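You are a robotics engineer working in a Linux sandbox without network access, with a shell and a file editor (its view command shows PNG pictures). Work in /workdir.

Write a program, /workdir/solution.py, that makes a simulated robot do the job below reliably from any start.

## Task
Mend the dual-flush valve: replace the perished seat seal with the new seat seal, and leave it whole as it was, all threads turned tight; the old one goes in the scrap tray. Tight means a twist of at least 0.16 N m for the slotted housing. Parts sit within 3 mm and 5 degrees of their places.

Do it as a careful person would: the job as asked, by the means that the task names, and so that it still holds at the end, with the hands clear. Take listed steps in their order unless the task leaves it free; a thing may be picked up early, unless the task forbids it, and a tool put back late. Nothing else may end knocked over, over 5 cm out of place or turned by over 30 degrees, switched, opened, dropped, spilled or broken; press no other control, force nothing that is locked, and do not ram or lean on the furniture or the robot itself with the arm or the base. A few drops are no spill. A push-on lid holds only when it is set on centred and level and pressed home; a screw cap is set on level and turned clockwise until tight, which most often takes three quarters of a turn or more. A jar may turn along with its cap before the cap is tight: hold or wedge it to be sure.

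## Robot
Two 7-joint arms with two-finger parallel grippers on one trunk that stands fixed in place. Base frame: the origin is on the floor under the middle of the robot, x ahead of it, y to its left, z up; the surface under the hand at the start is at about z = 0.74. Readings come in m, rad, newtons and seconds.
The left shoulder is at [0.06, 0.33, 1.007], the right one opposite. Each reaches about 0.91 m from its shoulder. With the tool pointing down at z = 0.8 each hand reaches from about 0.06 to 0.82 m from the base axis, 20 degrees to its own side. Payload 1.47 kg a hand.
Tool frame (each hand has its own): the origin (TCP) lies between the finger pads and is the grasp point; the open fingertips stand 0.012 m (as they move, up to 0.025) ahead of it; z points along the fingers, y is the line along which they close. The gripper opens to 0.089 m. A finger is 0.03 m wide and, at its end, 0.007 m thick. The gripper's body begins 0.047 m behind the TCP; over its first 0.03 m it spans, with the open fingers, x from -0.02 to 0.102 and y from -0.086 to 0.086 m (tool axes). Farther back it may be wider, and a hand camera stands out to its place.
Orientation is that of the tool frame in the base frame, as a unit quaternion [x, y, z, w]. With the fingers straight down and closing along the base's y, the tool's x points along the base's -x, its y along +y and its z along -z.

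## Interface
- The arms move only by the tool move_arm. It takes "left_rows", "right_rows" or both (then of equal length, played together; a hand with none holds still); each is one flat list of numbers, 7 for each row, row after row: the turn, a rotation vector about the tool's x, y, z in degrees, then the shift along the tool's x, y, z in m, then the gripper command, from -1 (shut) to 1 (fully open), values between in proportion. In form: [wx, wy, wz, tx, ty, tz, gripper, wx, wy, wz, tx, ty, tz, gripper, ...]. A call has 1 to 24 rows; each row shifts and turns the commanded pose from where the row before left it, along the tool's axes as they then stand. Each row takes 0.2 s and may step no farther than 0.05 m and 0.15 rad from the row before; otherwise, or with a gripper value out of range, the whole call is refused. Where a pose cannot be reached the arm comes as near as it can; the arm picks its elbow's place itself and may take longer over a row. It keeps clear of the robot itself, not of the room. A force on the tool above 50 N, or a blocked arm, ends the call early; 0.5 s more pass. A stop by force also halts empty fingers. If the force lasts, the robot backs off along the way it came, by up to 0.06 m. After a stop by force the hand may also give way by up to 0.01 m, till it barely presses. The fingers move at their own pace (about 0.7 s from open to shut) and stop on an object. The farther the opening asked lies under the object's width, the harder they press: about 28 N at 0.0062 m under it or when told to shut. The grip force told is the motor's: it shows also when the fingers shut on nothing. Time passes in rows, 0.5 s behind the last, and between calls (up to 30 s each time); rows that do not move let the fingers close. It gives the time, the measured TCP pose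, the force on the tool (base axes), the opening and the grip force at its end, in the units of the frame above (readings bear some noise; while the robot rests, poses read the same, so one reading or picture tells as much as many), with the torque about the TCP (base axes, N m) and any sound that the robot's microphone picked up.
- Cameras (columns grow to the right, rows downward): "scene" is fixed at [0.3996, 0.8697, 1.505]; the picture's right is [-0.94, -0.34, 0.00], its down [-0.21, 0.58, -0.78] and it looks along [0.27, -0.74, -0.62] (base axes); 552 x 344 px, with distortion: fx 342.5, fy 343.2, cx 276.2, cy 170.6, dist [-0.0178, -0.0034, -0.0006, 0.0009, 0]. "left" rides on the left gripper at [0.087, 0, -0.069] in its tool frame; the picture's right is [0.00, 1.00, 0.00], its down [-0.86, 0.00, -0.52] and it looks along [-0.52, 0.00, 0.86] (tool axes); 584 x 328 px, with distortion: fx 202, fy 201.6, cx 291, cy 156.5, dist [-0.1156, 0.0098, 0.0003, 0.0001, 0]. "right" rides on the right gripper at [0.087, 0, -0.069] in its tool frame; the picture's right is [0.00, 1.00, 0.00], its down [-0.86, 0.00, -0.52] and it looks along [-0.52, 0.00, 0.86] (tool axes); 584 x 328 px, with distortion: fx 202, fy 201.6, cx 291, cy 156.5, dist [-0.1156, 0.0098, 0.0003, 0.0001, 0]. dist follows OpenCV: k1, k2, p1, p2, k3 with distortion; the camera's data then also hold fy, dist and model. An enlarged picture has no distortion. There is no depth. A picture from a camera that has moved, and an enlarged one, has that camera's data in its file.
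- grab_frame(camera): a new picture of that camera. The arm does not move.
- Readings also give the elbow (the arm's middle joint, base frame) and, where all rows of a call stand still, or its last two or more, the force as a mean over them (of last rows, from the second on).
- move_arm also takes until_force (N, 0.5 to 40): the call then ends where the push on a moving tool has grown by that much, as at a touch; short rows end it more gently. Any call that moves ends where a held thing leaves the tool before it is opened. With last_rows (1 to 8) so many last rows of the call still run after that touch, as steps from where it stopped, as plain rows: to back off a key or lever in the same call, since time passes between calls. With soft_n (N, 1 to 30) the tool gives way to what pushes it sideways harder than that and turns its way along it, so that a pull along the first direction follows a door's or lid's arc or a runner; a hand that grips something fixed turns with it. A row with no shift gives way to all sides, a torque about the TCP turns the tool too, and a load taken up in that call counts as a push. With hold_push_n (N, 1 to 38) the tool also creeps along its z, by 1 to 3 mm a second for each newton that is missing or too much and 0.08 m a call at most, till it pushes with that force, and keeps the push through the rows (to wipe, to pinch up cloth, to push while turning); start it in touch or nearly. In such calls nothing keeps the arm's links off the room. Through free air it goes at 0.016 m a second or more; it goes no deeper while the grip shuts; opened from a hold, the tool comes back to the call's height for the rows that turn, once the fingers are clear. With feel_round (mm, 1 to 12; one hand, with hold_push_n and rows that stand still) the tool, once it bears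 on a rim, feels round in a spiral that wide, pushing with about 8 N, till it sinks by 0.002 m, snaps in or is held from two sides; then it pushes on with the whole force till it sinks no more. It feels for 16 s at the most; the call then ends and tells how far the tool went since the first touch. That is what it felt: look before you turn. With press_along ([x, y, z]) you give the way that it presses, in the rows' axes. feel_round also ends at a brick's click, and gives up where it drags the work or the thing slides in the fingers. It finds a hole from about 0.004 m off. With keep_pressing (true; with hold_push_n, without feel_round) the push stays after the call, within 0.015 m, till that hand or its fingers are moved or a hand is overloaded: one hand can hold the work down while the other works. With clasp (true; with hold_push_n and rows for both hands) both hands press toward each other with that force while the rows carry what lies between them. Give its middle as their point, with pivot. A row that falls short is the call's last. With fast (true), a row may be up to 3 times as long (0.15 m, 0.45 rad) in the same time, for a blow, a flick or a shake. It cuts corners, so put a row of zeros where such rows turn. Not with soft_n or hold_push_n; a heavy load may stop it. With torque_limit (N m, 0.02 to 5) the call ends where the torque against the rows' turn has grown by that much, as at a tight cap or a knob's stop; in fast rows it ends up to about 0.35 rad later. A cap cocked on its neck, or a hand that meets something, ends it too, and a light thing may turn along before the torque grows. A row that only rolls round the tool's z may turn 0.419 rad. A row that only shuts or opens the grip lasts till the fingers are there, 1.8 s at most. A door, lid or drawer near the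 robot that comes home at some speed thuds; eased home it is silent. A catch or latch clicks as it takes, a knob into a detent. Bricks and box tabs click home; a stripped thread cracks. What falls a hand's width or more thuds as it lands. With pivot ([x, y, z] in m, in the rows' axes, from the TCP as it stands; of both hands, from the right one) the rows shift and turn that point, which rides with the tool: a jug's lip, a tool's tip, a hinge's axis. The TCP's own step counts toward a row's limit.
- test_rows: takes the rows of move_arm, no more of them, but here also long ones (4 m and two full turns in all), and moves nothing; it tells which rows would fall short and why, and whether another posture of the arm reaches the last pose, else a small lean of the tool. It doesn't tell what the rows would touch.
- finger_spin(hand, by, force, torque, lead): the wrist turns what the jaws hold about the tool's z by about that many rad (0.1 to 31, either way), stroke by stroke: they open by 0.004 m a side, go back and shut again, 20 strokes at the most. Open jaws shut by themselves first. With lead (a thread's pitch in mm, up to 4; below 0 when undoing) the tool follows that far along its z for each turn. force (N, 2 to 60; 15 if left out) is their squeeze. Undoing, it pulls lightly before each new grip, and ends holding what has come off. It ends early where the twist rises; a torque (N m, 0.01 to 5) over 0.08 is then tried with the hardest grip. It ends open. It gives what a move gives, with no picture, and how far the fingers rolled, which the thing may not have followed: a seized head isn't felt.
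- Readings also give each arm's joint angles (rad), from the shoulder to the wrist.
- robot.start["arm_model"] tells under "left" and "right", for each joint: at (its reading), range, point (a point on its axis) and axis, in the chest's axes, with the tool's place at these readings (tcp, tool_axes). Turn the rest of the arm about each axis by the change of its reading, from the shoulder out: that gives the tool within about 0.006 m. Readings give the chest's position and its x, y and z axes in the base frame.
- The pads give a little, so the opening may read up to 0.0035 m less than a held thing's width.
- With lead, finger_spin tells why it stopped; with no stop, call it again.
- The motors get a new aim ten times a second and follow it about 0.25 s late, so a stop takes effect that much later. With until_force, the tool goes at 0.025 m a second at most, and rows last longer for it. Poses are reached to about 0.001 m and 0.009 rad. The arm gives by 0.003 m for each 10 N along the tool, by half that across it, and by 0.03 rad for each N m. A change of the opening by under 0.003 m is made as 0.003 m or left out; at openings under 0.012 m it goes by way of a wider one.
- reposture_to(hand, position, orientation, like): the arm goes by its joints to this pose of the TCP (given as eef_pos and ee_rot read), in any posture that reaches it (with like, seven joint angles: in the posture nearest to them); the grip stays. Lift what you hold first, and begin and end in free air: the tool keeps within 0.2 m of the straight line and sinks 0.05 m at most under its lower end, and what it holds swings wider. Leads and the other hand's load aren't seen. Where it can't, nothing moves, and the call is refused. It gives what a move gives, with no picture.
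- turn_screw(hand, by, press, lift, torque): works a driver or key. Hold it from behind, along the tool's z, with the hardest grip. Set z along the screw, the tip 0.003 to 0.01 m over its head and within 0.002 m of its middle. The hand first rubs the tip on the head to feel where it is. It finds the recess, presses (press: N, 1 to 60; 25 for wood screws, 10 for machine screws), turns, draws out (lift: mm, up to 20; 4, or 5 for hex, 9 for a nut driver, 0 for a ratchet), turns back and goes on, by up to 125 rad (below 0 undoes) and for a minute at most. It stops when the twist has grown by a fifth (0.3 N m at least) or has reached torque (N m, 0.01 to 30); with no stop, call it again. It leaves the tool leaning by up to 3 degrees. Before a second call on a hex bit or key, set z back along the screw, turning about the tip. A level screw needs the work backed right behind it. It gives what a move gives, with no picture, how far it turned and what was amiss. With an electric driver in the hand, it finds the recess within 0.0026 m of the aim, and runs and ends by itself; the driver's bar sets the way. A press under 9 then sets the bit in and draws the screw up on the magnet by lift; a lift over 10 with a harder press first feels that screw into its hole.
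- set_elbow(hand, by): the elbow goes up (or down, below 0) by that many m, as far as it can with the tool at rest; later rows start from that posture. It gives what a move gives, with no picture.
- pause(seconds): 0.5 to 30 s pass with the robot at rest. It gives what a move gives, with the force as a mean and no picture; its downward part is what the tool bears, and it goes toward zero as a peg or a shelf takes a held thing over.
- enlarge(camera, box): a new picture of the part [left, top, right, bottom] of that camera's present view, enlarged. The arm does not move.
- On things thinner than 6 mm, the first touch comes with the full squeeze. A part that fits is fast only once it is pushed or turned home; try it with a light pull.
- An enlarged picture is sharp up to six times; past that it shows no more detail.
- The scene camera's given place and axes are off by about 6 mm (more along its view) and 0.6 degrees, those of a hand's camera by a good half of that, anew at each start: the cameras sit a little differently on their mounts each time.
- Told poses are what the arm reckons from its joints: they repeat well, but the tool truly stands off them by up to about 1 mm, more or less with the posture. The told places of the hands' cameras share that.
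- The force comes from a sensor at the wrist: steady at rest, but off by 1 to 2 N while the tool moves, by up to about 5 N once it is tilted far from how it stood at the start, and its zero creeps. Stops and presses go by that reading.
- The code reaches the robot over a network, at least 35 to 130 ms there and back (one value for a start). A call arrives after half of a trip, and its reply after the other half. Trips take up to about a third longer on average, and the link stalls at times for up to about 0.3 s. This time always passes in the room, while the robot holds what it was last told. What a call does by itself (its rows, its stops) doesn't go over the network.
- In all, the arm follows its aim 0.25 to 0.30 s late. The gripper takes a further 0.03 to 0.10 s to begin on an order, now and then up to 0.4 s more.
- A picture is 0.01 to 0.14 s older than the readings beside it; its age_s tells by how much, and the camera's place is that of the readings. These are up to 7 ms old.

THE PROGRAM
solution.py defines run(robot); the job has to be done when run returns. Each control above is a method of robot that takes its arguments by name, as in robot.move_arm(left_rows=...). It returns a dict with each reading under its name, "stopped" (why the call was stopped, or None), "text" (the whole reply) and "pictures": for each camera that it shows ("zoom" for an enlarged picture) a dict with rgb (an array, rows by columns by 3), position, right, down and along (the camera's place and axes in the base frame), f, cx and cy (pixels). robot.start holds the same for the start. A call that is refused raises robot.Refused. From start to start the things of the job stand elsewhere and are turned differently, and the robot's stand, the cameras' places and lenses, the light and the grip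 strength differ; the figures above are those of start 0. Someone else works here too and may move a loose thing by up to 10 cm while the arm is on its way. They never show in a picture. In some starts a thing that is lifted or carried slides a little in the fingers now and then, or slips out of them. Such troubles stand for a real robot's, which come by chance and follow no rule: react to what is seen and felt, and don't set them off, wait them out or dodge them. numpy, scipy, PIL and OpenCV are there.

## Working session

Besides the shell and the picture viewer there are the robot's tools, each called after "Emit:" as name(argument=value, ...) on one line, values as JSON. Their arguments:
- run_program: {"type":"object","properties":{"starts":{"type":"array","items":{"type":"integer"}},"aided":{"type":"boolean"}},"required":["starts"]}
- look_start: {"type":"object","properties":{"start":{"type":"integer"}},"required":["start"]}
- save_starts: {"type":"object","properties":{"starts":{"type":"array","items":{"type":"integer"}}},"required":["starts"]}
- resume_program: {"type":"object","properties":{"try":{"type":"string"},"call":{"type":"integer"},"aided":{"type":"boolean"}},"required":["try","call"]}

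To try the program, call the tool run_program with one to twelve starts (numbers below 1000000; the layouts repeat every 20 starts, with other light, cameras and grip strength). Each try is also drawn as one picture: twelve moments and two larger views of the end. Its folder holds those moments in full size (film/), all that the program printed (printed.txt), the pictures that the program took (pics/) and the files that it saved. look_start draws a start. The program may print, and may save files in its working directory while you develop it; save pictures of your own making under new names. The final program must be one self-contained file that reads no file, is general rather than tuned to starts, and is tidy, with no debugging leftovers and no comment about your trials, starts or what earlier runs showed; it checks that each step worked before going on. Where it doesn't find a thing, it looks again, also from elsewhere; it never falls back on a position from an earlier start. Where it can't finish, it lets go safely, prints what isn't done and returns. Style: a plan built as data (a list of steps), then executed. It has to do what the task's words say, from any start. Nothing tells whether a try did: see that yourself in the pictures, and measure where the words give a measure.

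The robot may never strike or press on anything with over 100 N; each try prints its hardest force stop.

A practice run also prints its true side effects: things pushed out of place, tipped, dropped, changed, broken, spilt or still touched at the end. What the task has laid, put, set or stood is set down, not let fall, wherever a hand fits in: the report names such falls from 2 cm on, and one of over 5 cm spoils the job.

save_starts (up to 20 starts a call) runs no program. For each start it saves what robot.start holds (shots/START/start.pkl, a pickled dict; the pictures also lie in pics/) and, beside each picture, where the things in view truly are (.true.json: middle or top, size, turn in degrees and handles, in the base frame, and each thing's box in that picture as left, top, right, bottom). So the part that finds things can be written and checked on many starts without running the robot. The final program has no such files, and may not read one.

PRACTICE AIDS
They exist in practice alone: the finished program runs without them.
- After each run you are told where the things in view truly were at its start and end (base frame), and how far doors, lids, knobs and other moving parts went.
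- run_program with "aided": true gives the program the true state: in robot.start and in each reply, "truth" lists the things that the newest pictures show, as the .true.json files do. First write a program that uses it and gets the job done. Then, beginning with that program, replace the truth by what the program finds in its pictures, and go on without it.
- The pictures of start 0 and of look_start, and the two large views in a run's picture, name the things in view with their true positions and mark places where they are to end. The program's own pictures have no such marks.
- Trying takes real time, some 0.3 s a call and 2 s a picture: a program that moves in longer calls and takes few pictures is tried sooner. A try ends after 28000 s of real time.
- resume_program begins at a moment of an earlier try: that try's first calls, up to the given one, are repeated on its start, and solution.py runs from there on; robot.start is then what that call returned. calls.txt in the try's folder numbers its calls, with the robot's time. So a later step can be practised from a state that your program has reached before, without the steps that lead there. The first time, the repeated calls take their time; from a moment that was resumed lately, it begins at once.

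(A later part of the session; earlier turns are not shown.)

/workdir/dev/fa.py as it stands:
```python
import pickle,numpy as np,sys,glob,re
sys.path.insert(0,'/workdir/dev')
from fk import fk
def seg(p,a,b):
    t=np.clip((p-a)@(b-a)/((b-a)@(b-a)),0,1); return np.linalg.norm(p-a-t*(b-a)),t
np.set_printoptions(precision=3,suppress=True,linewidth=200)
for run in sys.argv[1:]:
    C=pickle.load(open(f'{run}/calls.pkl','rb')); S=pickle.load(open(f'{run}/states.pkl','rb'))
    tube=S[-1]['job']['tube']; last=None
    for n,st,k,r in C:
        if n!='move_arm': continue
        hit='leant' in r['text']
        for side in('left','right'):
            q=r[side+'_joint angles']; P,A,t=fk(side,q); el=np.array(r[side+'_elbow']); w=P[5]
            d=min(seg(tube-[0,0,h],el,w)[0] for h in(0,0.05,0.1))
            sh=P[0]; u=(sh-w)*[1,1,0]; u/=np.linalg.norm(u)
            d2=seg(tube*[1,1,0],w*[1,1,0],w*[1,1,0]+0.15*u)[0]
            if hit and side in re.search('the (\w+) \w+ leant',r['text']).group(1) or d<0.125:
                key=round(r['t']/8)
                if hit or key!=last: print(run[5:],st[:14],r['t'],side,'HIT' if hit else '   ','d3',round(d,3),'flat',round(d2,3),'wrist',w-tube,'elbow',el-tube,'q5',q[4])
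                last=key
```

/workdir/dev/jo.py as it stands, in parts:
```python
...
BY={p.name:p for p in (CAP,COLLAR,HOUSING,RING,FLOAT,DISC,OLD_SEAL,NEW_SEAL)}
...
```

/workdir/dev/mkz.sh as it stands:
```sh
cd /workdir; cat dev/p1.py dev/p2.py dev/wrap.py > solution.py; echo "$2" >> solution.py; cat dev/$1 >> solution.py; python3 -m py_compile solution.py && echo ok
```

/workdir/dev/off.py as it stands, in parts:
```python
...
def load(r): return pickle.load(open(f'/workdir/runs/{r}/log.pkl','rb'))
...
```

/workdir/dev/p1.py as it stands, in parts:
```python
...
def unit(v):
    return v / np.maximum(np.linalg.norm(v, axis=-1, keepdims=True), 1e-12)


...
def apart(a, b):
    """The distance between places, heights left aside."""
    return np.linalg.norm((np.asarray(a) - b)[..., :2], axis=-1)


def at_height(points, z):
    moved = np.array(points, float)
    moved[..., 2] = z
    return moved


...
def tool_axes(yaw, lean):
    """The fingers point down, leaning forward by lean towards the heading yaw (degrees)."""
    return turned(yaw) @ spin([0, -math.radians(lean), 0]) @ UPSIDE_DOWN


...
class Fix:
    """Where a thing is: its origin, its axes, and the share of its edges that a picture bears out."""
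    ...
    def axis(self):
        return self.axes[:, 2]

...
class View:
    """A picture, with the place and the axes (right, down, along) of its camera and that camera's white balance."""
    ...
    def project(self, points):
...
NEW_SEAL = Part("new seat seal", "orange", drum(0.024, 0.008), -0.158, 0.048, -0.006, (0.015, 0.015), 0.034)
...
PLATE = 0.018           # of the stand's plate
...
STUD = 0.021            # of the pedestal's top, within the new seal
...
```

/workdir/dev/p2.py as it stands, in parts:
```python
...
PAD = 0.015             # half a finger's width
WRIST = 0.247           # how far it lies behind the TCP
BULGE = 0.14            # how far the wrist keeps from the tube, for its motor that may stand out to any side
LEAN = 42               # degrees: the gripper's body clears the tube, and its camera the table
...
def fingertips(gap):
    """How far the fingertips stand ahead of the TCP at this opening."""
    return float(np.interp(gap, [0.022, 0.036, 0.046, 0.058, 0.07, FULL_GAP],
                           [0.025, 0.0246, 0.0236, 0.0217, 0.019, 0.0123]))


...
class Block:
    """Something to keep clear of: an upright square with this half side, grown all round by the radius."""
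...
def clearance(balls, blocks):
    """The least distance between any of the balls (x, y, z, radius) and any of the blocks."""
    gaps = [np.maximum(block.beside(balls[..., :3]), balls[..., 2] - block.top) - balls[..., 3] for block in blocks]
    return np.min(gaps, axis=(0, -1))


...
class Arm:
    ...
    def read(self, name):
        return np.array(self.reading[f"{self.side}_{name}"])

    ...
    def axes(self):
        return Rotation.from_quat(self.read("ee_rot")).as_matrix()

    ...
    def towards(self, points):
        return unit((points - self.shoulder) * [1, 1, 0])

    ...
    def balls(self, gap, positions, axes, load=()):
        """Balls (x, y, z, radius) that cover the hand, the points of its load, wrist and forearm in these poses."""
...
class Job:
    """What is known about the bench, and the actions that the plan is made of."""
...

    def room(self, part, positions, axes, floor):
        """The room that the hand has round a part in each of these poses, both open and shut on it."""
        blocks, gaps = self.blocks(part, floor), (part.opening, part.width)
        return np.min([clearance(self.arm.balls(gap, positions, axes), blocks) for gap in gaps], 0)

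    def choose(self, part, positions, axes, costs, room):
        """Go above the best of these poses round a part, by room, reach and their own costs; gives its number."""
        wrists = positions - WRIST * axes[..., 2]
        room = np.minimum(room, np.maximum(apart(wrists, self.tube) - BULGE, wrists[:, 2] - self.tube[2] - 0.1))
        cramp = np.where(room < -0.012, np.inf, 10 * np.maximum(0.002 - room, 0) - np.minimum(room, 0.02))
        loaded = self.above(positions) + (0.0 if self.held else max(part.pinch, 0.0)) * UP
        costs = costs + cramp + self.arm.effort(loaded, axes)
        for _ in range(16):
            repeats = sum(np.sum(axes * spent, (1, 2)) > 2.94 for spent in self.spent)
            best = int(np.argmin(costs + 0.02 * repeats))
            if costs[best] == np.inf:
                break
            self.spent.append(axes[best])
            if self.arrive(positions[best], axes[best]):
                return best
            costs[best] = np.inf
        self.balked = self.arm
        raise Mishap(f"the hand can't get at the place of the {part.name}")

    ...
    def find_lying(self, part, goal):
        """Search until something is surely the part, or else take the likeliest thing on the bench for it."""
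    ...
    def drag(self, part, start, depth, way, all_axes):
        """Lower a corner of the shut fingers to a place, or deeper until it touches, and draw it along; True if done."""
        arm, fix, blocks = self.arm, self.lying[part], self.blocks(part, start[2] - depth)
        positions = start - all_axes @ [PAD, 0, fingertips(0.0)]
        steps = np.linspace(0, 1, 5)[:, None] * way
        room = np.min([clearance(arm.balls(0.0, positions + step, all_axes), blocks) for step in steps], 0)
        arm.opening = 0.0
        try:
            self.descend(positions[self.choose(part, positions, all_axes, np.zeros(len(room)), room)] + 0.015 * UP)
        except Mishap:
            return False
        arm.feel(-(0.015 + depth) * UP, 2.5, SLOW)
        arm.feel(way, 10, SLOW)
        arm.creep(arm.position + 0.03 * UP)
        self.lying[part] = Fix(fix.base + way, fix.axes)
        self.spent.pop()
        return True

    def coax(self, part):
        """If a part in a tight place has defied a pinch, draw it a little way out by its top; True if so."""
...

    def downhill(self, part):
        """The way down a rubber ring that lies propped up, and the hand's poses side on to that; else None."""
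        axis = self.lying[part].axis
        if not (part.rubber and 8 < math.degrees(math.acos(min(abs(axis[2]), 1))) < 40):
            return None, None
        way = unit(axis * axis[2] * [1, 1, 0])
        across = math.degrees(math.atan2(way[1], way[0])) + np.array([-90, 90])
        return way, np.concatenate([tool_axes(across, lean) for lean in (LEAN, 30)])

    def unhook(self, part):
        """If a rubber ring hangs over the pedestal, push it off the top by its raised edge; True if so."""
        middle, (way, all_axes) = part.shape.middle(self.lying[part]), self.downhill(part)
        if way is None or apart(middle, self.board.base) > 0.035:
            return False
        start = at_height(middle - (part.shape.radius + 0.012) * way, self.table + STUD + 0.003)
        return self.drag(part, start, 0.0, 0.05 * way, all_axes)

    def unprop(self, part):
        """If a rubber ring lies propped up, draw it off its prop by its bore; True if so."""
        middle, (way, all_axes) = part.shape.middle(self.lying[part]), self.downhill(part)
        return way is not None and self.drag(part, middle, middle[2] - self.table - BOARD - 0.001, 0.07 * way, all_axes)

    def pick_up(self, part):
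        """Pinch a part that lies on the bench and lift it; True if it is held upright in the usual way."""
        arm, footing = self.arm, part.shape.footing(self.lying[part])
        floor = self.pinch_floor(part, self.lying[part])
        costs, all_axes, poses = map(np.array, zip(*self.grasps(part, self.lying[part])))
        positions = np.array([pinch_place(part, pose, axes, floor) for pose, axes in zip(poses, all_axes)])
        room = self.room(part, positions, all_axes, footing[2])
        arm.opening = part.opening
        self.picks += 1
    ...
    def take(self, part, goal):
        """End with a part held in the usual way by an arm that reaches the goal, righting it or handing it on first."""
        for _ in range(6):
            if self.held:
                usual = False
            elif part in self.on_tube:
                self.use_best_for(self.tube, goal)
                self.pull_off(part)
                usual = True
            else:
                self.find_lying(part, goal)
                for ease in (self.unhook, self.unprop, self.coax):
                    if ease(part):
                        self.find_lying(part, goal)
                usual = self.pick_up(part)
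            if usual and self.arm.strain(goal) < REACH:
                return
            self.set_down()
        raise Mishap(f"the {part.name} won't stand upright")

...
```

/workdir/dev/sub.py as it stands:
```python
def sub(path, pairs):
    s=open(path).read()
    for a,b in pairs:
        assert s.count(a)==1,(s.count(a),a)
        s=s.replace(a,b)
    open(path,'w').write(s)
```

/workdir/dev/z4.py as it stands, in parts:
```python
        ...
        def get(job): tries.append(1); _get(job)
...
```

```bash
cd /workdir; cp dev/p1.py dev/p1_v12a.py; cp dev/p2.py dev/p2_v12a.py; cat > /tmp/ed.py <<'E'
import sys; sys.path.insert(0,'dev')
from sub import sub
s=open('dev/p2.py').read()
a=s.index('    def downhill(self'); b=s.index('    def pick_up(self')
new='''    def unhook(self, part):
        """If the new seal hangs aslant over its pedestal, push it off that by its raised edge; True if so."""
        fix = self.lying[part]
        middle, way = part.shape.middle(fix), unit(fix.axis * fix.axis[2] * [1, 1, 0])
        if not (part is NEW_SEAL and 18 < min(fix.tilt, 180 - fix.tilt) < 40 and apart(middle, self.board.base) < 0.06):
            return False
        across = math.degrees(math.atan2(way[1], way[0])) + np.array([-90, 90])
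        all_axes = np.concatenate([tool_axes(across, lean) for lean in (LEAN, 30, 15)])
        start = at_height(middle - (part.shape.radius + 0.012) * way, self.table + STUD + 0.003)
        return self.drag(part, start, 0.0, 0.05 * way, all_axes)

'''
open('dev/p2.py','w').write(s[:a]+new+s[b:])
sub('dev/p2.py',[
('''    def room(self, part, positions, axes, floor):
        """The room that the hand has round a part in each of these poses, both open and shut on it."""
        blocks, gaps = self.blocks(part, floor), (part.opening, part.width)
        return np.min([clearance(self.arm.balls(gap, positions, axes), blocks) for gap in gaps], 0)
''','''    def room(self, part, positions, axes, floor, gaps=None):
        """The room that the arm has round a part in each of these poses, by default both open and shut on it."""
        blocks, wrists = self.blocks(part, floor), positions - WRIST * axes[..., 2]
        hands = [clearance(self.arm.balls(gap, positions, axes), blocks) for gap in gaps or (part.opening, part.width)]
        forearms = wrists - np.multiply.outer([0, 0.05, 0.1, 0.15], self.arm.towards(wrists))
        return np.min([*hands, *(apart(forearms, self.tube) - BULGE)], 0)
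'''),
('''        wrists = positions - WRIST * axes[..., 2]
        room = np.minimum(room, np.maximum(apart(wrists, self.tube) - BULGE, wrists[:, 2] - self.tube[2] - 0.1))
''',''),
('BULGE = 0.14            # how far the wrist keeps from the tube, for its motor that may stand out to any side','BULGE = 0.145           # how far the forearm keeps from the tube, for its motor that may stand out to any side'),
('''        """Lower a corner of the shut fingers to a place, or deeper until it touches, and draw it along; True if done."""
        arm, fix, blocks = self.arm, self.lying[part], self.blocks(part, start[2] - depth)
        positions = start - all_axes @ [PAD, 0, fingertips(0.0)]
        steps = np.linspace(0, 1, 5)[:, None] * way
        room = np.min([clearance(arm.balls(0.0, positions + step, all_axes), blocks) for step in steps], 0)
''','''        """Lower a corner of the shut fingers to a place, or on until it touches, and draw it along; True if done."""
        arm, fix, positions = self.arm, self.lying[part], start - all_axes @ [PAD, 0, fingertips(0.0)]
        steps = np.linspace(0, 1, 5)[:, None] * way
        room = np.min([self.room(part, positions + step, all_axes, start[2] - depth, [0.0]) for step in steps], 0)
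'''),
('''                for ease in (self.unhook, self.unprop, self.coax):
                    if ease(part):
                        self.find_lying(part, goal)
''','''                if self.unhook(part) or self.coax(part):
                    self.find_lying(part, goal)
'''),
])
E
python3 /tmp/ed.py; sed -i "/_hook('unprop'/d" dev/wrap.py; sh dev/mkz.sh z4.py "_N=8"; awk 'length>120' dev/p1.py dev/p2.py; cat dev/cache.py | head -40; ls -la dev/*.pkl
```

```text
ok
from jo import *
import collections
out=[]; n=collections.Counter(); rng=np.random.default_rng(0)
for pat in sys.argv[1:]:
  for r,j,e,part in entries(pat,('examine','measure')):
    v=view_of(e); t=e['known'].get(part.name); c=np.array(t['centre']) if t and 'centre' in t else None
    true=c is not None and part.name in e['truth'] and np.all(np.abs(v.project(c)-v.size/2)<0.33*v.size[1]) and c[2]<0.82
    plain=bool(true and t['tilt']<3)
    if plain and rng.random()>(0.5 if part is CAP else 0.2): continue
    n[e['tag'],part.name[:7],'plain' if plain else 'odd' if true else 'false']+=1
    out.append(dict(r=r,t=e['t'],tag=e['tag'],part=part.name,pic=e['pic'],eye=v.eye,axes=v.axes,truth=t if true else None,tube=j.tube,table=j.table,plate=(j.plate.place.base,j.plate.place.axes),fix=e.get('fix')))
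pickle.dump(out,open('/workdir/dev/cache.pkl','wb')); print(len(out)); 
for k,v in sorted(n.items()): print(k,v,end='; ')
-rw-r--r-- 1 agent agent  99959949 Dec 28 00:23 dev/br.pkl
-rw-r--r-- 1 agent agent 665572194 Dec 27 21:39 dev/cache.pkl
-rw-r--r-- 1 agent agent  77974596 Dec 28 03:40 dev/ex1.pkl
-rw-r--r-- 1 agent agent 464845046 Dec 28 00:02 dev/gc.pkl
-rw-r--r-- 1 agent agent  13193637 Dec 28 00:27 dev/rs.pkl
```

```bash
cd /workdir; cat dev/jo.py; cat dev/ex2.py | head -60; cat dev/ns.py | head -40
```

```text
"""offline job"""
import sys,pickle,glob,subprocess; sys.path.insert(0,'/workdir/dev')
src=open('/workdir/dev/p1.py').read()+open('/workdir/dev/p2.py').read()+open('/workdir/dev/wrap.py').read().split("_STATES=[]")[0].split('class _Spy')[0]
import types; M=types.ModuleType('M'); sys.modules['M']=M; exec(src,M.__dict__); globals().update({k:v for k,v in M.__dict__.items() if not k.startswith('__')})
from off import draw,sheet
BY={p.name:p for p in (CAP,COLLAR,HOUSING,RING,FLOAT,DISC,OLD_SEAL,NEW_SEAL)}
KEY={'top cap':CAP,'collar':COLLAR,'housing':HOUSING,'ballast':RING,'float':FLOAT,'disc':DISC,'perished':OLD_SEAL,'new seal':NEW_SEAL}
def sought(step): return None if step.startswith('find') else next((p for k,p in KEY.items() if k in step),None)
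def job_of(r):
    s=pickle.load(open(r+'/states.pkl','rb'))[1]['job']; j=Job.__new__(Job)
    j.tube,j.table=s['tube'],s['table']; p=s['plate']; j.plate=Block(Fix(*p[1][1:]),p[2],j.table+PLATE,p[4]); j.lying={}
    j.tray=Fix(*s['tray'][1:]); j.board=Fix(*s['board'][1:]); j.bench_view=View(*s['bench_view'][1:]); j.on_tube={}
    return j
def view_of(e):
    p,R=e['pose']; eye,ax=e['mount']; return View(e['pic'],p+R@eye,R@ax)
def entries(pat,tags):
    for r in sorted(glob.glob('/workdir/runs/'+pat+'*')):
        try: j=job_of(r)
        except Exception: continue
        last={}
        for e in pickle.load(open(r+'/log.pkl','rb')):
            last.update(e['truth']); e['known']=dict(last); part=sought(e['step'])
            if e['tag'] in tags and part and abs(e['pic']['f']-342.5)>8: yield r.split('/')[-1].replace('_start','.'),j,e,part
import pickle,numpy as np
D=pickle.load(open('/workdir/dev/ex1.pkl','rb'))
for n in sorted({d['n'] for d in D}):
  for tr in (True,False):
    for flat in (True,False):
      S=[d for d in D if d['n']==n and d['true']==tr and (d['tilt']<15 or d['tilt']>165)==flat]
      if S: print(n[:10].ljust(10),'T' if tr else 'F','end ' if flat else 'side',len(S),*[f"{k}={np.round(np.percentile([d[k] for d in S],[0,10,50,90,100]),2).tolist()}" for k in('q','col','pts')])
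import pickle,glob,sys,numpy as np
for f in sorted(glob.glob('runs/0[4-9]*/calls.pkl')):
    run=f.split('/')[1]
    if int(run[:3])<int(sys.argv[1]): continue
    try: C=pickle.load(open(f,'rb'))
    except Exception: continue
    C=[c for c in C if c[1]=='fit the new seal' and 't' in c[3] and c[0] in('move_arm','pause')]
    for i,c in enumerate(C):
        r=c[3]; s=[s for s in('left','right') if r[s+'_gripper_force']>0.45 and 0.02<r[s+'_finger_gap']<0.055]
        if s:
            s=s[0]; out=[]
            for d in C[i:i+4]:
                q=d[3]; out.append(f"dt{q['t']-r['t']:.1f} z{(q[s+'_eef_pos'][2]-r[s+'_eef_pos'][2])*1e3:.0f} g{q[s+'_finger_gap']*1e3:.1f} f{q[s+'_gripper_force']:.1f}"+(' LEFT' if 'left the tool' in (q.get('stopped') or '') else ''))
            print(run[:14].ljust(14),s[0],f"{r[s+'_eef_pos'][2]:.4f}",' | '.join(out)); break
```

```bash
cd /workdir; cat > dev/tp.py <<'E'
import sys; sys.path.insert(0,'/workdir/dev')
from jo import *
import gc
def job_of(r):
    s=pickle.load(open(r+'/states.pkl','rb'))[-1]['job']; j=Job.__new__(Job)
    j.tube,j.table=s['tube'],s['table']; p=s['plate']; j.plate=Block(Fix(*p[1][1:]),p[2],j.table+PLATE,p[4]); j.lying={}
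    j.tray=Fix(*s['tray'][1:]); j.board=Fix(*s['board'][1:]); j.on_tube={}
    return j
out=[]; rng=np.random.default_rng(0)
for pat in sys.argv[1:]:
  for r in sorted(glob.glob('/workdir/runs/'+pat+'*')):
    try: j=job_of(r); L=pickle.load(open(r+'/log.pkl','rb'))
    except Exception as x: continue
    for e in L:
        if e['tag'] not in('examine','measure') or not e.get('fix') and e['step']!='loop': continue
        part=NEW_SEAL if e['step']=='loop' else BY[e['fix'][0][0]]
        t=e['truth'].get(part.name)
        if not t or 'centre' not in t: continue
        p,R=e['pose']; eye,ax=e['mount']; v=View(e['pic'],p+R@eye,R@ax,e['balance']); c=np.array(t['centre'])
        if not(np.all(np.abs(v.project(c)-v.size/2)<0.33*v.size[1]) and c[2]<0.82): continue
        if t['tilt']<3 and rng.random()>0.12: continue
        out.append(dict(r=r.split('/')[-1],t=e['t'],tag=e['tag'],part=part.name,pic=e['pic'],eye=v.eye,axes=v.axes,balance=e['balance'],truth=t,job=(j.tube,j.table,j.plate.place.base,j.plate.place.axes,j.tray.base,j.tray.axes,j.board.base),fix=e.get('fix')))
    del L; gc.collect()
pickle.dump(out,open('/workdir/dev/tp.pkl','wb')); print(len(out))
import collections
print(collections.Counter((o['tag'],o['part'][:8],0 if o['truth']['tilt']<3 else 1 if o['truth']['tilt']<60 else 2) for o in out))
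E
rm dev/cache.pkl dev/gc.pkl; time python3 dev/tp.py 06; ls -la dev/tp.pkl
```

```text
371
Counter({('examine', 'new seat', 1): 216, ('measure', 'new seat', 1): 95, ('examine', 'new seat', 0): 11, ('measure', 'top cap', 0): 9, ('measure', 'half-flu', 0): 8, ('measure', 'new seat', 0): 8, ('measure', 'stop col', 0): 6, ('measure', 'slotted ', 0): 6, ('measure', 'lift dis', 0): 3, ('examine', 'top cap', 0): 2, ('examine', 'half-flu', 0): 2, ('examine', 'ballast ', 0): 2, ('measure', 'ballast ', 0): 1, ('examine', 'lift dis', 0): 1, ('examine', 'stop col', 0): 1})
-rw-r--r-- 1 agent agent 212927601 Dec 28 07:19 dev/tp.pkl
real	0m5.701s
user	0m4.005s
sys	0m1.535s
```

Emit:
run_program(starts=[201,202,205,206,207,208], aided=true)

```text
start 201: the program ran to its end; ended at 811 s after 596 calls; force stops 0; side effects: none; picture: runs/068_start201/film.png
truly, at the start (base frame, m): new seat seal middle [0.684, 0.12, 0.76], turned -103.0 degrees; stop collar middle [0.66, -0.19, 0.934], turned -90.0 degrees; slotted housing middle [0.66, -0.19, 0.865], turned -90.0 degrees; top cap middle [0.66, -0.19, 0.974], turned -90.0 degrees; scrap top [0.666, -0.514, 0.744], turned -127.0 degrees
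truly, at the end (base frame, m): new seat seal middle [0.67, 0.12, 0.759], turned 162.0 degrees; lift disc middle [0.66, -0.19, 0.837], turned -90.0 degrees; stop collar middle [0.66, -0.19, 0.934], turned -90.0 degrees; slotted housing middle [0.66, -0.19, 0.865], turned -90.0 degrees; top cap middle [0.66, -0.19, 0.974], turned -90.0 degrees; perished seat seal middle [0.66, -0.19, 0.825], turned -90.0 degrees; scrap top [0.666, -0.514, 0.744], turned -127.0 degrees
Trouble while trying to get: something is in the hand's way
Trouble while trying to get: the hand can't get at the place of the new seat seal
Trouble while trying to get: the fingers missed the new seat seal
Trouble while trying to get: the fingers missed the new seat seal
The valve is mended.

start 202: the program ran to its end; ended at 753 s after 560 calls; force stops 0; side effects: none; picture: runs/068_start202/film.png
truly, at the start (base frame, m): new seat seal middle [0.599, 0.245, 0.76], turned -64.0 degrees; stop collar middle [0.61, -0.04, 0.934], turned -90.0 degrees; slotted housing middle [0.61, -0.04, 0.865], turned -90.0 degrees; top cap middle [0.61, -0.04, 0.974], turned -90.0 degrees; perished seat seal middle [0.61, -0.04, 0.825], turned -90.0 degrees; scrap top [0.649, -0.351, 0.744], turned -115.0 degrees
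truly, at the end (base frame, m): new seat seal middle [0.588, 0.24, 0.76], turned -76.0 degrees; lift disc middle [0.61, -0.04, 0.837], turned -90.0 degrees; stop collar middle [0.61, -0.04, 0.934], turned -90.0 degrees; slotted housing middle [0.61, -0.04, 0.865], turned -90.0 degrees; top cap middle [0.61, -0.04, 0.974], turned -90.0 degrees; perished seat seal middle [0.61, -0.04, 0.825], turned -90.0 degrees; scrap top [0.649, -0.351, 0.744], turned -115.0 degrees
Trouble while trying to get: stopped in row 1 (left hand): the held thing left the tool; the commanded pose is now the measured one
Trouble while trying to get: stopped in row 1 (right hand): the held thing left the tool; the commanded pose is now the measured one
Trouble while trying to get: stopped in row 1 (right hand): the held thing left the tool; the commanded pose is now the measured one
Trouble while trying to get: stopped in row 1 (right hand): the held thing left the tool; the commanded pose is now the measured one
Trouble while trying to get: something is in the hand's way
Trouble while trying to get: something is in the hand's way
Trouble while trying to get: the fingers missed the new seat seal
The valve is mended.

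start 205: the program ran to its end; ended at 613 s after 494 calls; force stops 0; side effects: none; picture: runs/068_start205/film.png
truly, at the start (base frame, m): new seat seal middle [0.623, 0.428, 0.76], turned -80.0 degrees; stop collar middle [0.61, 0.16, 0.934], turned -90.0 degrees; slotted housing middle [0.61, 0.16, 0.865], turned -90.0 degrees; top cap middle [0.61, 0.16, 0.974], turned -90.0 degrees; scrap top [0.593, -0.108, 0.744], turned -75.0 degrees
truly, at the end (base frame, m): new seat seal middle [0.631, 0.416, 0.759], turned -96.0 degrees; lift disc middle [0.61, 0.16, 0.837], turned -90.0 degrees; stop collar middle [0.61, 0.16, 0.934], turned -90.0 degrees; slotted housing middle [0.61, 0.16, 0.865], turned -90.0 degrees; top cap middle [0.61, 0.16, 0.974], turned -90.0 degrees; perished seat seal middle [0.61, 0.16, 0.825], turned -90.0 degrees; scrap top [0.593, -0.108, 0.744], turned -75.0 degrees
Trouble while trying to get: the new seat seal isn't where it seemed to be
Trouble while trying to get: something is in the hand's way
Trouble while trying to get: something is in the hand's way
Trouble while trying to get: something is in the hand's way
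Trouble while trying to get: the new seat seal has left the fingers
Trouble while trying to get: the fingers missed the new seat seal
Trouble while trying to get: stopped in row 1 (left hand): the held thing left the tool; the commanded pose is now the measured one
The valve is mended.

start 206: the program ran to its end; ended at 932 s after 750 calls; force stops 0; side effects: none; picture: runs/068_start206/film.png
truly, at the start (base frame, m): new seat seal middle [0.654, -0.029, 0.76], turned -91.0 degrees; stop collar middle [0.61, -0.34, 0.934], turned -90.0 degrees; slotted housing middle [0.61, -0.34, 0.865], turned -90.0 degrees; top cap middle [0.61, -0.34, 0.974], turned -90.0 degrees; perished seat seal middle [0.61, -0.34, 0.825], turned -90.0 degrees; scrap top [0.592, -0.584, 0.744], turned -75.0 degrees
truly, at the end (base frame, m): new seat seal middle [0.637, -0.033, 0.75], turned 20.0 degrees; stop collar middle [0.61, -0.34, 0.934], turned -90.0 degrees; slotted housing middle [0.61, -0.34, 0.865], turned -90.0 degrees; top cap middle [0.61, -0.34, 0.974], turned -90.0 degrees; perished seat seal middle [0.61, -0.34, 0.825], turned -90.0 degrees; scrap top [0.592, -0.584, 0.744], turned -75.0 degrees
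Trouble while trying to get: stopped in row 9 (right hand): the arm was blocked (forearm on something outside); the commanded pose is now the measured one
Trouble while trying to get: the new seat seal isn't where it seemed to be
Trouble while trying to get: the fingers missed the new seat seal
Trouble while trying to get: the fingers missed the new seat seal
Trouble while trying to get: the fingers missed the new seat seal
The valve is mended.

start 207: the program ran to its end; ended at 609 s after 483 calls; force stops 0; side effects: none; picture: runs/068_start207/film.png
truly, at the start (base frame, m): new seat seal middle [0.642, 0.372, 0.76], turned -82.0 degrees; stop collar middle [0.61, 0.06, 0.934], turned -90.0 degrees; slotted housing middle [0.61, 0.06, 0.865], turned -90.0 degrees; top cap middle [0.61, 0.06, 0.974], turned -90.0 degrees; scrap top [0.657, -0.233, 0.744], turned -59.0 degrees
truly, at the end (base frame, m): new seat seal middle [0.636, 0.385, 0.76], turned -89.0 degrees; lift disc middle [0.61, 0.06, 0.837], turned -90.0 degrees; stop collar middle [0.61, 0.06, 0.934], turned -90.0 degrees; slotted housing middle [0.61, 0.06, 0.865], turned -90.0 degrees; top cap middle [0.61, 0.06, 0.974], turned -90.0 degrees; perished seat seal middle [0.61, 0.06, 0.825], turned -90.0 degrees; scrap top [0.657, -0.233, 0.744], turned -59.0 degrees
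Trouble while trying to get: the hand can't get at the place of the new seat seal
Trouble while trying to get: the new seat seal isn't where it seemed to be
Trouble while trying to get: the new seat seal isn't where it seemed to be
The valve is mended.

start 208: the program ran to its end; ended at 488 s after 397 calls; force stops 0; side effects: none; picture: runs/068_start208/film.png
truly, at the start (base frame, m): new seat seal middle [0.659, 0.198, 0.76], turned -94.0 degrees; stop collar middle [0.66, -0.09, 0.934], turned -90.0 degrees; slotted housing middle [0.66, -0.09, 0.865], turned -90.0 degrees; top cap middle [0.66, -0.09, 0.974], turned -90.0 degrees; scrap top [0.647, -0.344, 0.744], turned -64.0 degrees
truly, at the end (base frame, m): new seat seal middle [0.684, 0.204, 0.76], turned -143.0 degrees; lift disc middle [0.66, -0.09, 0.837], turned -90.0 degrees; stop collar middle [0.66, -0.09, 0.934], turned -90.0 degrees; slotted housing middle [0.66, -0.09, 0.865], turned -90.0 degrees; top cap middle [0.66, -0.09, 0.974], turned -90.0 degrees; perished seat seal middle [0.66, -0.09, 0.825], turned -90.0 degrees; scrap top [0.647, -0.344, 0.744], turned -64.0 degrees
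Trouble while trying to get: something is in the hand's way
Trouble while trying to get: the fingers missed the new seat seal
Trouble while trying to get: the new seat seal isn't where it seemed to be
The valve is mended.
```

```bash
cd /workdir; python3 dev/fa.py runs/068_* 2>/dev/null| head -40; grep -n -B12 -A6 "forearm leant" runs/068_start206/dev.txt | cut -c1-210 | head -60; for d in runs/068_*; do echo "== $d"; grep -E "RESULT|DROPPED|UNHOOK|COAX|Trouble|harness" $d/dev.txt | cut -c1-110 ; done
```

```text
068_start206 loop 137.6 right     d3 0.121 flat 0.122 wrist [ 0.024  0.13  -0.005] elbow [-0.281  0.048  0.149] q5 -2.285
068_start206 loop 142.1 right     d3 0.107 flat 0.104 wrist [0.072 0.118 0.003] elbow [-0.263  0.059  0.089] q5 -2.309
068_start206 loop 394.9 right     d3 0.123 flat 0.143 wrist [-0.037  0.138 -0.011] elbow [-0.28  -0.113  0.031] q5 -1.585
068_start206 loop 500.8 right     d3 0.117 flat 0.114 wrist [-0.081  0.081 -0.026] elbow [-0.314 -0.17   0.05 ] q5 -1.662
068_start206 loop 503.9 right HIT d3 0.116 flat 0.116 wrist [-0.079  0.085 -0.054] elbow [-0.309 -0.165  0.033] q5 -1.733
068_start206 loop 506.3 right HIT d3 0.121 flat 0.121 wrist [-0.082  0.088 -0.07 ] elbow [-0.308 -0.163  0.027] q5 -1.759
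068_start206 loop 510.0 right HIT d3 0.119 flat 0.12 wrist [-0.082  0.087 -0.05 ] elbow [-0.31  -0.166  0.038] q5 -1.717
134-RESULT 5 True tries 1 dt 84
135-  lowway 2 bottom [0.051, 0.051]
136-DROPPED off [0.0, -12.0, 19.8] tilt 26 board ([0.647, -0.029, 0.75], -90.0)
137-   ! t=467.7 ['reposture_to', '']
138-  spot new seat  t=468.9 q=0.94 tilt=0.0 err=[-0.3, 0.8, 0.2] T=26 yaw=-8.0
139-  exam new seat  t=468.9 q=0.88 tilt=24.0 err=[-0.8, 1.1, -1.9] T=26 yaw=-8.0 ax=-109
140-  choose right pick at [0.05 0.34] d 0.68 lean 42 swing 47 room 170.9 of 170.9 cost 0.0 spent 1
141-  UNHOOK t 487.5
142-  spot new seat  t=491.3 q=0.95 tilt=0.0 err=[-4.6, -1.5, 5.2] T=16 yaw=9.0
143-  exam new seat  t=491.3 q=0.81 tilt=15.5 err=[-3.3, 0.5, 1.7] T=16 yaw=9.0
144-  choose right pick at [0.04 0.27] d 0.64 lean 42 swing -30 room 2.4 of 14.4 cost 0.005 spent 1
145-  near new seat  t=500.8 q=0.98 tilt=14.9 err=[-0.7, 0.5, -0.6] T=16 yaw=9.0
146:   ! t=503.9 ['the right forearm leant on something, up to 44 N', 'hardest press of base, trunk or arm so far: 44 N']
147:   ! t=506.3 ['the right forearm leant on something, up to 55 N', 'hardest press of base, trunk or arm so far: 55 N', 'stopped in row 9 (right hand): the arm was blocked (forearm on something outside); the 
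148-Trouble while trying to get: stopped in row 9 (right hand): the arm was blocked (forearm on something outside); the commanded pose is now the measured one
149:   ! t=510.0 ['the right forearm leant on something, up to 14 N', 'hardest press of base, trunk or arm so far: 55 N']
150-   ! t=511.6 ['hardest press of base, trunk or arm so far: 55 N']
151-   ! t=513.8 ['hardest press of base, trunk or arm so far: 55 N']
152-  spot new seat  t=513.8 q=0.92 tilt=0.0 err=[-2.1, 1.3, 0.2] T=16 yaw=9.0
153-  exam new seat  t=513.8 NONE true=([0.654, -0.069, 0.755], 16) seen=True
154-  spot new seat  t=513.8 NONE true=([0.654, -0.069, 0.755], 16) seen=True
155-   ! t=516.0 ['hardest press of base, trunk or arm so far: 55 N']
== runs/068_start201
RESULT 0 True tries 1 dt 19
DROPPED off [-8.0, 7.0, 19.3] tilt 26 board ([0.674, 0.122, 0.75], -103.0)
  UNHOOK t 73.5
Trouble while trying to get: something is in the hand's way
  COAX True t 111.5
RESULT 1 True tries 2 dt 83
DROPPED off [12.0, 14.0, 18.3] tilt 24 board ([0.665, 0.139, 0.75], -99.0)
RESULT 2 True tries 1 dt 121
DROPPED off [8.0, -6.0, 18.3] tilt 24 board ([0.672, 0.135, 0.75], -102.0)
  UNHOOK t 298.5
RESULT 3 True tries 1 dt 80
DROPPED off [9.0, -8.0, 18.3] tilt 24 board ([0.673, 0.134, 0.75], -102.0)
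  UNHOOK t 389.9
RESULT 4 True tries 1 dt 92
DROPPED off [7.0, -17.0, 18.3] tilt 22 board ([0.674, 0.134, 0.75], -103.0)
  UNHOOK t 491.9
Trouble while trying to get: the hand can't get at the place of the new seat seal
  COAX True t 530.6
RESULT 5 True tries 2 dt 88
DROPPED off [3.0, 18.0, 19.3] tilt 25 board ([0.678, 0.129, 0.75], -103.0)
  UNHOOK t 588.3
Trouble while trying to get: the fingers missed the new seat seal
Trouble while trying to get: the fingers missed the new seat seal
RESULT 6 True tries 3 dt 139
DROPPED off [5.0, -14.0, 18.3] tilt 24 board ([0.681, 0.13, 0.75], -102.0)
  UNHOOK t 734.6
RESULT 7 True tries 1 dt 89
DROPPED off [-14.0, 0.0, 18.3] tilt 24 board ([0.682, 0.126, 0.75], -102.0)
== runs/068_start202
Trouble while trying to get: stopped in row 1 (left hand): the held thing left the tool; the commanded pose is
RESULT 0 True tries 2 dt 61
DROPPED off [-6.0, -12.0, 19.8] tilt 25 board ([0.59, 0.239, 0.75], -65.0)
Trouble while trying to get: stopped in row 1 (right hand): the held thing left the tool; the commanded pose i
Trouble while trying to get: stopped in row 1 (right hand): the held thing left the tool; the commanded pose i
RESULT 1 True tries 3 dt 120
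DROPPED off [8.0, 8.0, 19.8] tilt 26 board ([0.59, 0.24, 0.75], -65.0)
  UNHOOK t 253.5
RESULT 2 True tries 1 dt 48
DROPPED off [-25.0, 6.0, 18.8] tilt 23 board ([0.592, 0.242, 0.75], -64.0)
Trouble while trying to get: stopped in row 1 (right hand): the held thing left the tool; the commanded pose i
RESULT 3 True tries 2 dt 110
DROPPED off [13.0, -14.0, 19.8] tilt 25 board ([0.592, 0.242, 0.75], -64.0)
  UNHOOK t 435.7
RESULT 4 True tries 1 dt 63
DROPPED off [4.0, 11.0, 19.8] tilt 26 board ([0.594, 0.24, 0.75], -65.0)
  UNHOOK t 505.9
RESULT 5 True tries 1 dt 57
DROPPED off [-3.0, 13.0, 19.8] tilt 26 board ([0.594, 0.241, 0.75], -64.0)
  UNHOOK t 573.7
Trouble while trying to get: something is in the hand's way
Trouble while trying to get: something is in the hand's way
Trouble while trying to get: the fingers missed the new seat seal
RESULT 6 True tries 4 dt 132
DROPPED off [-7.0, 19.0, 18.8] tilt 23 board ([0.597, 0.236, 0.75], -65.0)
  UNHOOK t 713.6
RESULT 7 True tries 1 dt 46
DROPPED off [-11.0, -5.0, 19.8] tilt 25 board ([0.598, 0.236, 0.75], -65.0)
== runs/068_start205
Trouble while trying to get: the new seat seal has left the fingers
RESULT 0 True tries 2 dt 47
DROPPED off [12.0, 4.0, 19.4] tilt 26 board ([0.612, 0.43, 0.75], -80.0)
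  UNHOOK t 99.4
RESULT 1 True tries 1 dt 81
harness stopped in row 3 (left hand): the held thing left the tool; the commanded pose is now the measured one
RESULT 2 True tries 1 dt 18
DROPPED off [-16.0, -6.0, 19.4] tilt 25 board ([0.614, 0.429, 0.75], -80.0)
  UNHOOK t 224.2
Trouble while trying to get: the new seat seal isn't where it seemed to be
RESULT 3 True tries 2 dt 63
DROPPED off [-11.0, 9.0, 19.4] tilt 25 board ([0.612, 0.428, 0.75], -80.0)
  UNHOOK t 290.6
Trouble while trying to get: something is in the hand's way
Trouble while trying to get: something is in the hand's way
RESULT 4 True tries 3 dt 85
DROPPED off [-17.0, -8.0, 19.4] tilt 25 board ([0.603, 0.433, 0.75], -78.0)
  UNHOOK t 387.4
Trouble while trying to get: something is in the hand's way
Trouble while trying to get: the new seat seal has left the fingers
Trouble while trying to get: the fingers missed the new seat seal
RESULT 5 True tries 4 dt 136
DROPPED off [-7.0, -20.0, 19.4] tilt 26 board ([0.598, 0.414, 0.75], -77.0)
  UNHOOK t 526.4
RESULT 6 True tries 1 dt 44
DROPPED off [4.0, 23.0, 14.4] tilt 13 board ([0.599, 0.413, 0.75], -78.0)
Trouble while trying to get: stopped in row 1 (left hand): the held thing left the tool; the commanded pose is
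RESULT 7 True tries 2 dt 49
DROPPED off [8.0, -12.0, 18.4] tilt 24 board ([0.599, 0.414, 0.75], -78.0)
== runs/068_start206
RESULT 0 True tries 1 dt 18
DROPPED off [-12.0, 0.0, 19.8] tilt 25 board ([0.644, -0.029, 0.75], -91.0)
RESULT 1 True tries 1 dt 49
DROPPED off [15.0, -8.0, 19.8] tilt 24 board ([0.644, -0.029, 0.75], -91.0)
  UNHOOK t 144.1
RESULT 2 True tries 1 dt 93
DROPPED off [17.0, 3.0, 19.8] tilt 25 board ([0.644, -0.029, 0.75], -90.0)
  UNHOOK t 241.0
RESULT 3 True tries 1 dt 92
DROPPED off [-10.0, 1.0, 19.8] tilt 25 board ([0.646, -0.029, 0.75], -90.0)
RESULT 4 True tries 1 dt 55
DROPPED off [13.0, -7.0, 19.8] tilt 25 board ([0.646, -0.029, 0.75], -90.0)
  UNHOOK t 396.9
RESULT 5 True tries 1 dt 84
DROPPED off [0.0, -12.0, 19.8] tilt 26 board ([0.647, -0.029, 0.75], -90.0)
  UNHOOK t 487.5
Trouble while trying to get: stopped in row 9 (right hand): the arm was blocked (forearm on something outside)
Trouble while trying to get: the new seat seal isn't where it seemed to be
  COAX True t 630.3
RESULT 6 True tries 3 dt 189
DROPPED off [10.0, -19.0, 19.8] tilt 25 board ([0.648, -0.032, 0.75], -90.0)
  UNHOOK t 679.6
Trouble while trying to get: the fingers missed the new seat seal
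Trouble while trying to get: the fingers missed the new seat seal
  COAX True t 862.4
Trouble while trying to get: the fingers missed the new seat seal
RESULT 7 True tries 4 dt 261
DROPPED off [-17.0, -4.0, 9.8] tilt 0 board ([0.668, -0.075, 0.75], -90.0)
== runs/068_start207
RESULT 0 True tries 1 dt 20
DROPPED off [5.0, 14.0, 19.6] tilt 26 board ([0.631, 0.371, 0.75], -82.0)
  UNHOOK t 77.8
Trouble while trying to get: the hand can't get at the place of the new seat seal
RESULT 1 True tries 2 dt 54
DROPPED off [17.0, 5.0, 18.6] tilt 24 board ([0.632, 0.373, 0.75], -82.0)
  UNHOOK t 135.6
Trouble while trying to get: the new seat seal isn't where it seemed to be
RESULT 2 True tries 2 dt 138
DROPPED off [-4.0, -2.0, 19.6] tilt 26 board ([0.64, 0.374, 0.75], -84.0)
  UNHOOK t 281.3
RESULT 3 True tries 1 dt 44
DROPPED off [-4.0, -17.0, 18.6] tilt 24 board ([0.638, 0.374, 0.75], -84.0)
  UNHOOK t 337.6
RESULT 4 True tries 1 dt 54
DROPPED off [14.0, -14.0, 19.6] tilt 25 board ([0.638, 0.373, 0.75], -84.0)
  UNHOOK t 393.7
RESULT 5 True tries 1 dt 43
DROPPED off [-20.0, 0.0, 18.6] tilt 22 board ([0.639, 0.372, 0.75], -84.0)
  UNHOOK t 444.7
Trouble while trying to get: the new seat seal isn't where it seemed to be
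RESULT 6 True tries 2 dt 111
DROPPED off [-3.0, -14.0, 19.6] tilt 25 board ([0.638, 0.372, 0.75], -84.0)
  UNHOOK t 569.2
RESULT 7 True tries 1 dt 55
DROPPED off [-6.0, 13.0, 19.6] tilt 25 board ([0.637, 0.37, 0.75], -85.0)
== runs/068_start208
RESULT 0 True tries 1 dt 24
DROPPED off [8.0, -9.0, 19.2] tilt 25 board ([0.649, 0.199, 0.75], -94.0)
  UNHOOK t 76.9
RESULT 1 True tries 1 dt 42
DROPPED off [0.0, 14.0, 19.2] tilt 25 board ([0.651, 0.196, 0.75], -94.0)
  UNHOOK t 130.6
Trouble while trying to get: something is in the hand's way
Trouble while trying to get: the fingers missed the new seat seal
RESULT 2 True tries 3 dt 100
DROPPED off [-9.0, -18.0, 19.2] tilt 25 board ([0.649, 0.195, 0.75], -94.0)
RESULT 3 True tries 1 dt 51
DROPPED off [11.0, 7.0, 19.2] tilt 26 board ([0.651, 0.195, 0.75], -93.0)
  UNHOOK t 302.9
RESULT 4 True tries 1 dt 48
DROPPED off [0.0, -6.0, 21.2] tilt 11 board ([0.652, 0.196, 0.75], -93.0)
Trouble while trying to get: the new seat seal isn't where it seemed to be
RESULT 5 True tries 2 dt 43
DROPPED off [25.0, -8.0, 21.2] tilt 9 board ([0.674, 0.198, 0.75], -113.0)
RESULT 6 True tries 1 dt 18
DROPPED off [3.0, 15.0, 18.2] tilt 22 board ([0.674, 0.198, 0.75], -113.0)
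  UNHOOK t 438.1
RESULT 7 True tries 1 dt 65
DROPPED off [25.0, 6.0, 19.2] tilt 25 board ([0.675, 0.198, 0.75], -113.0)
```

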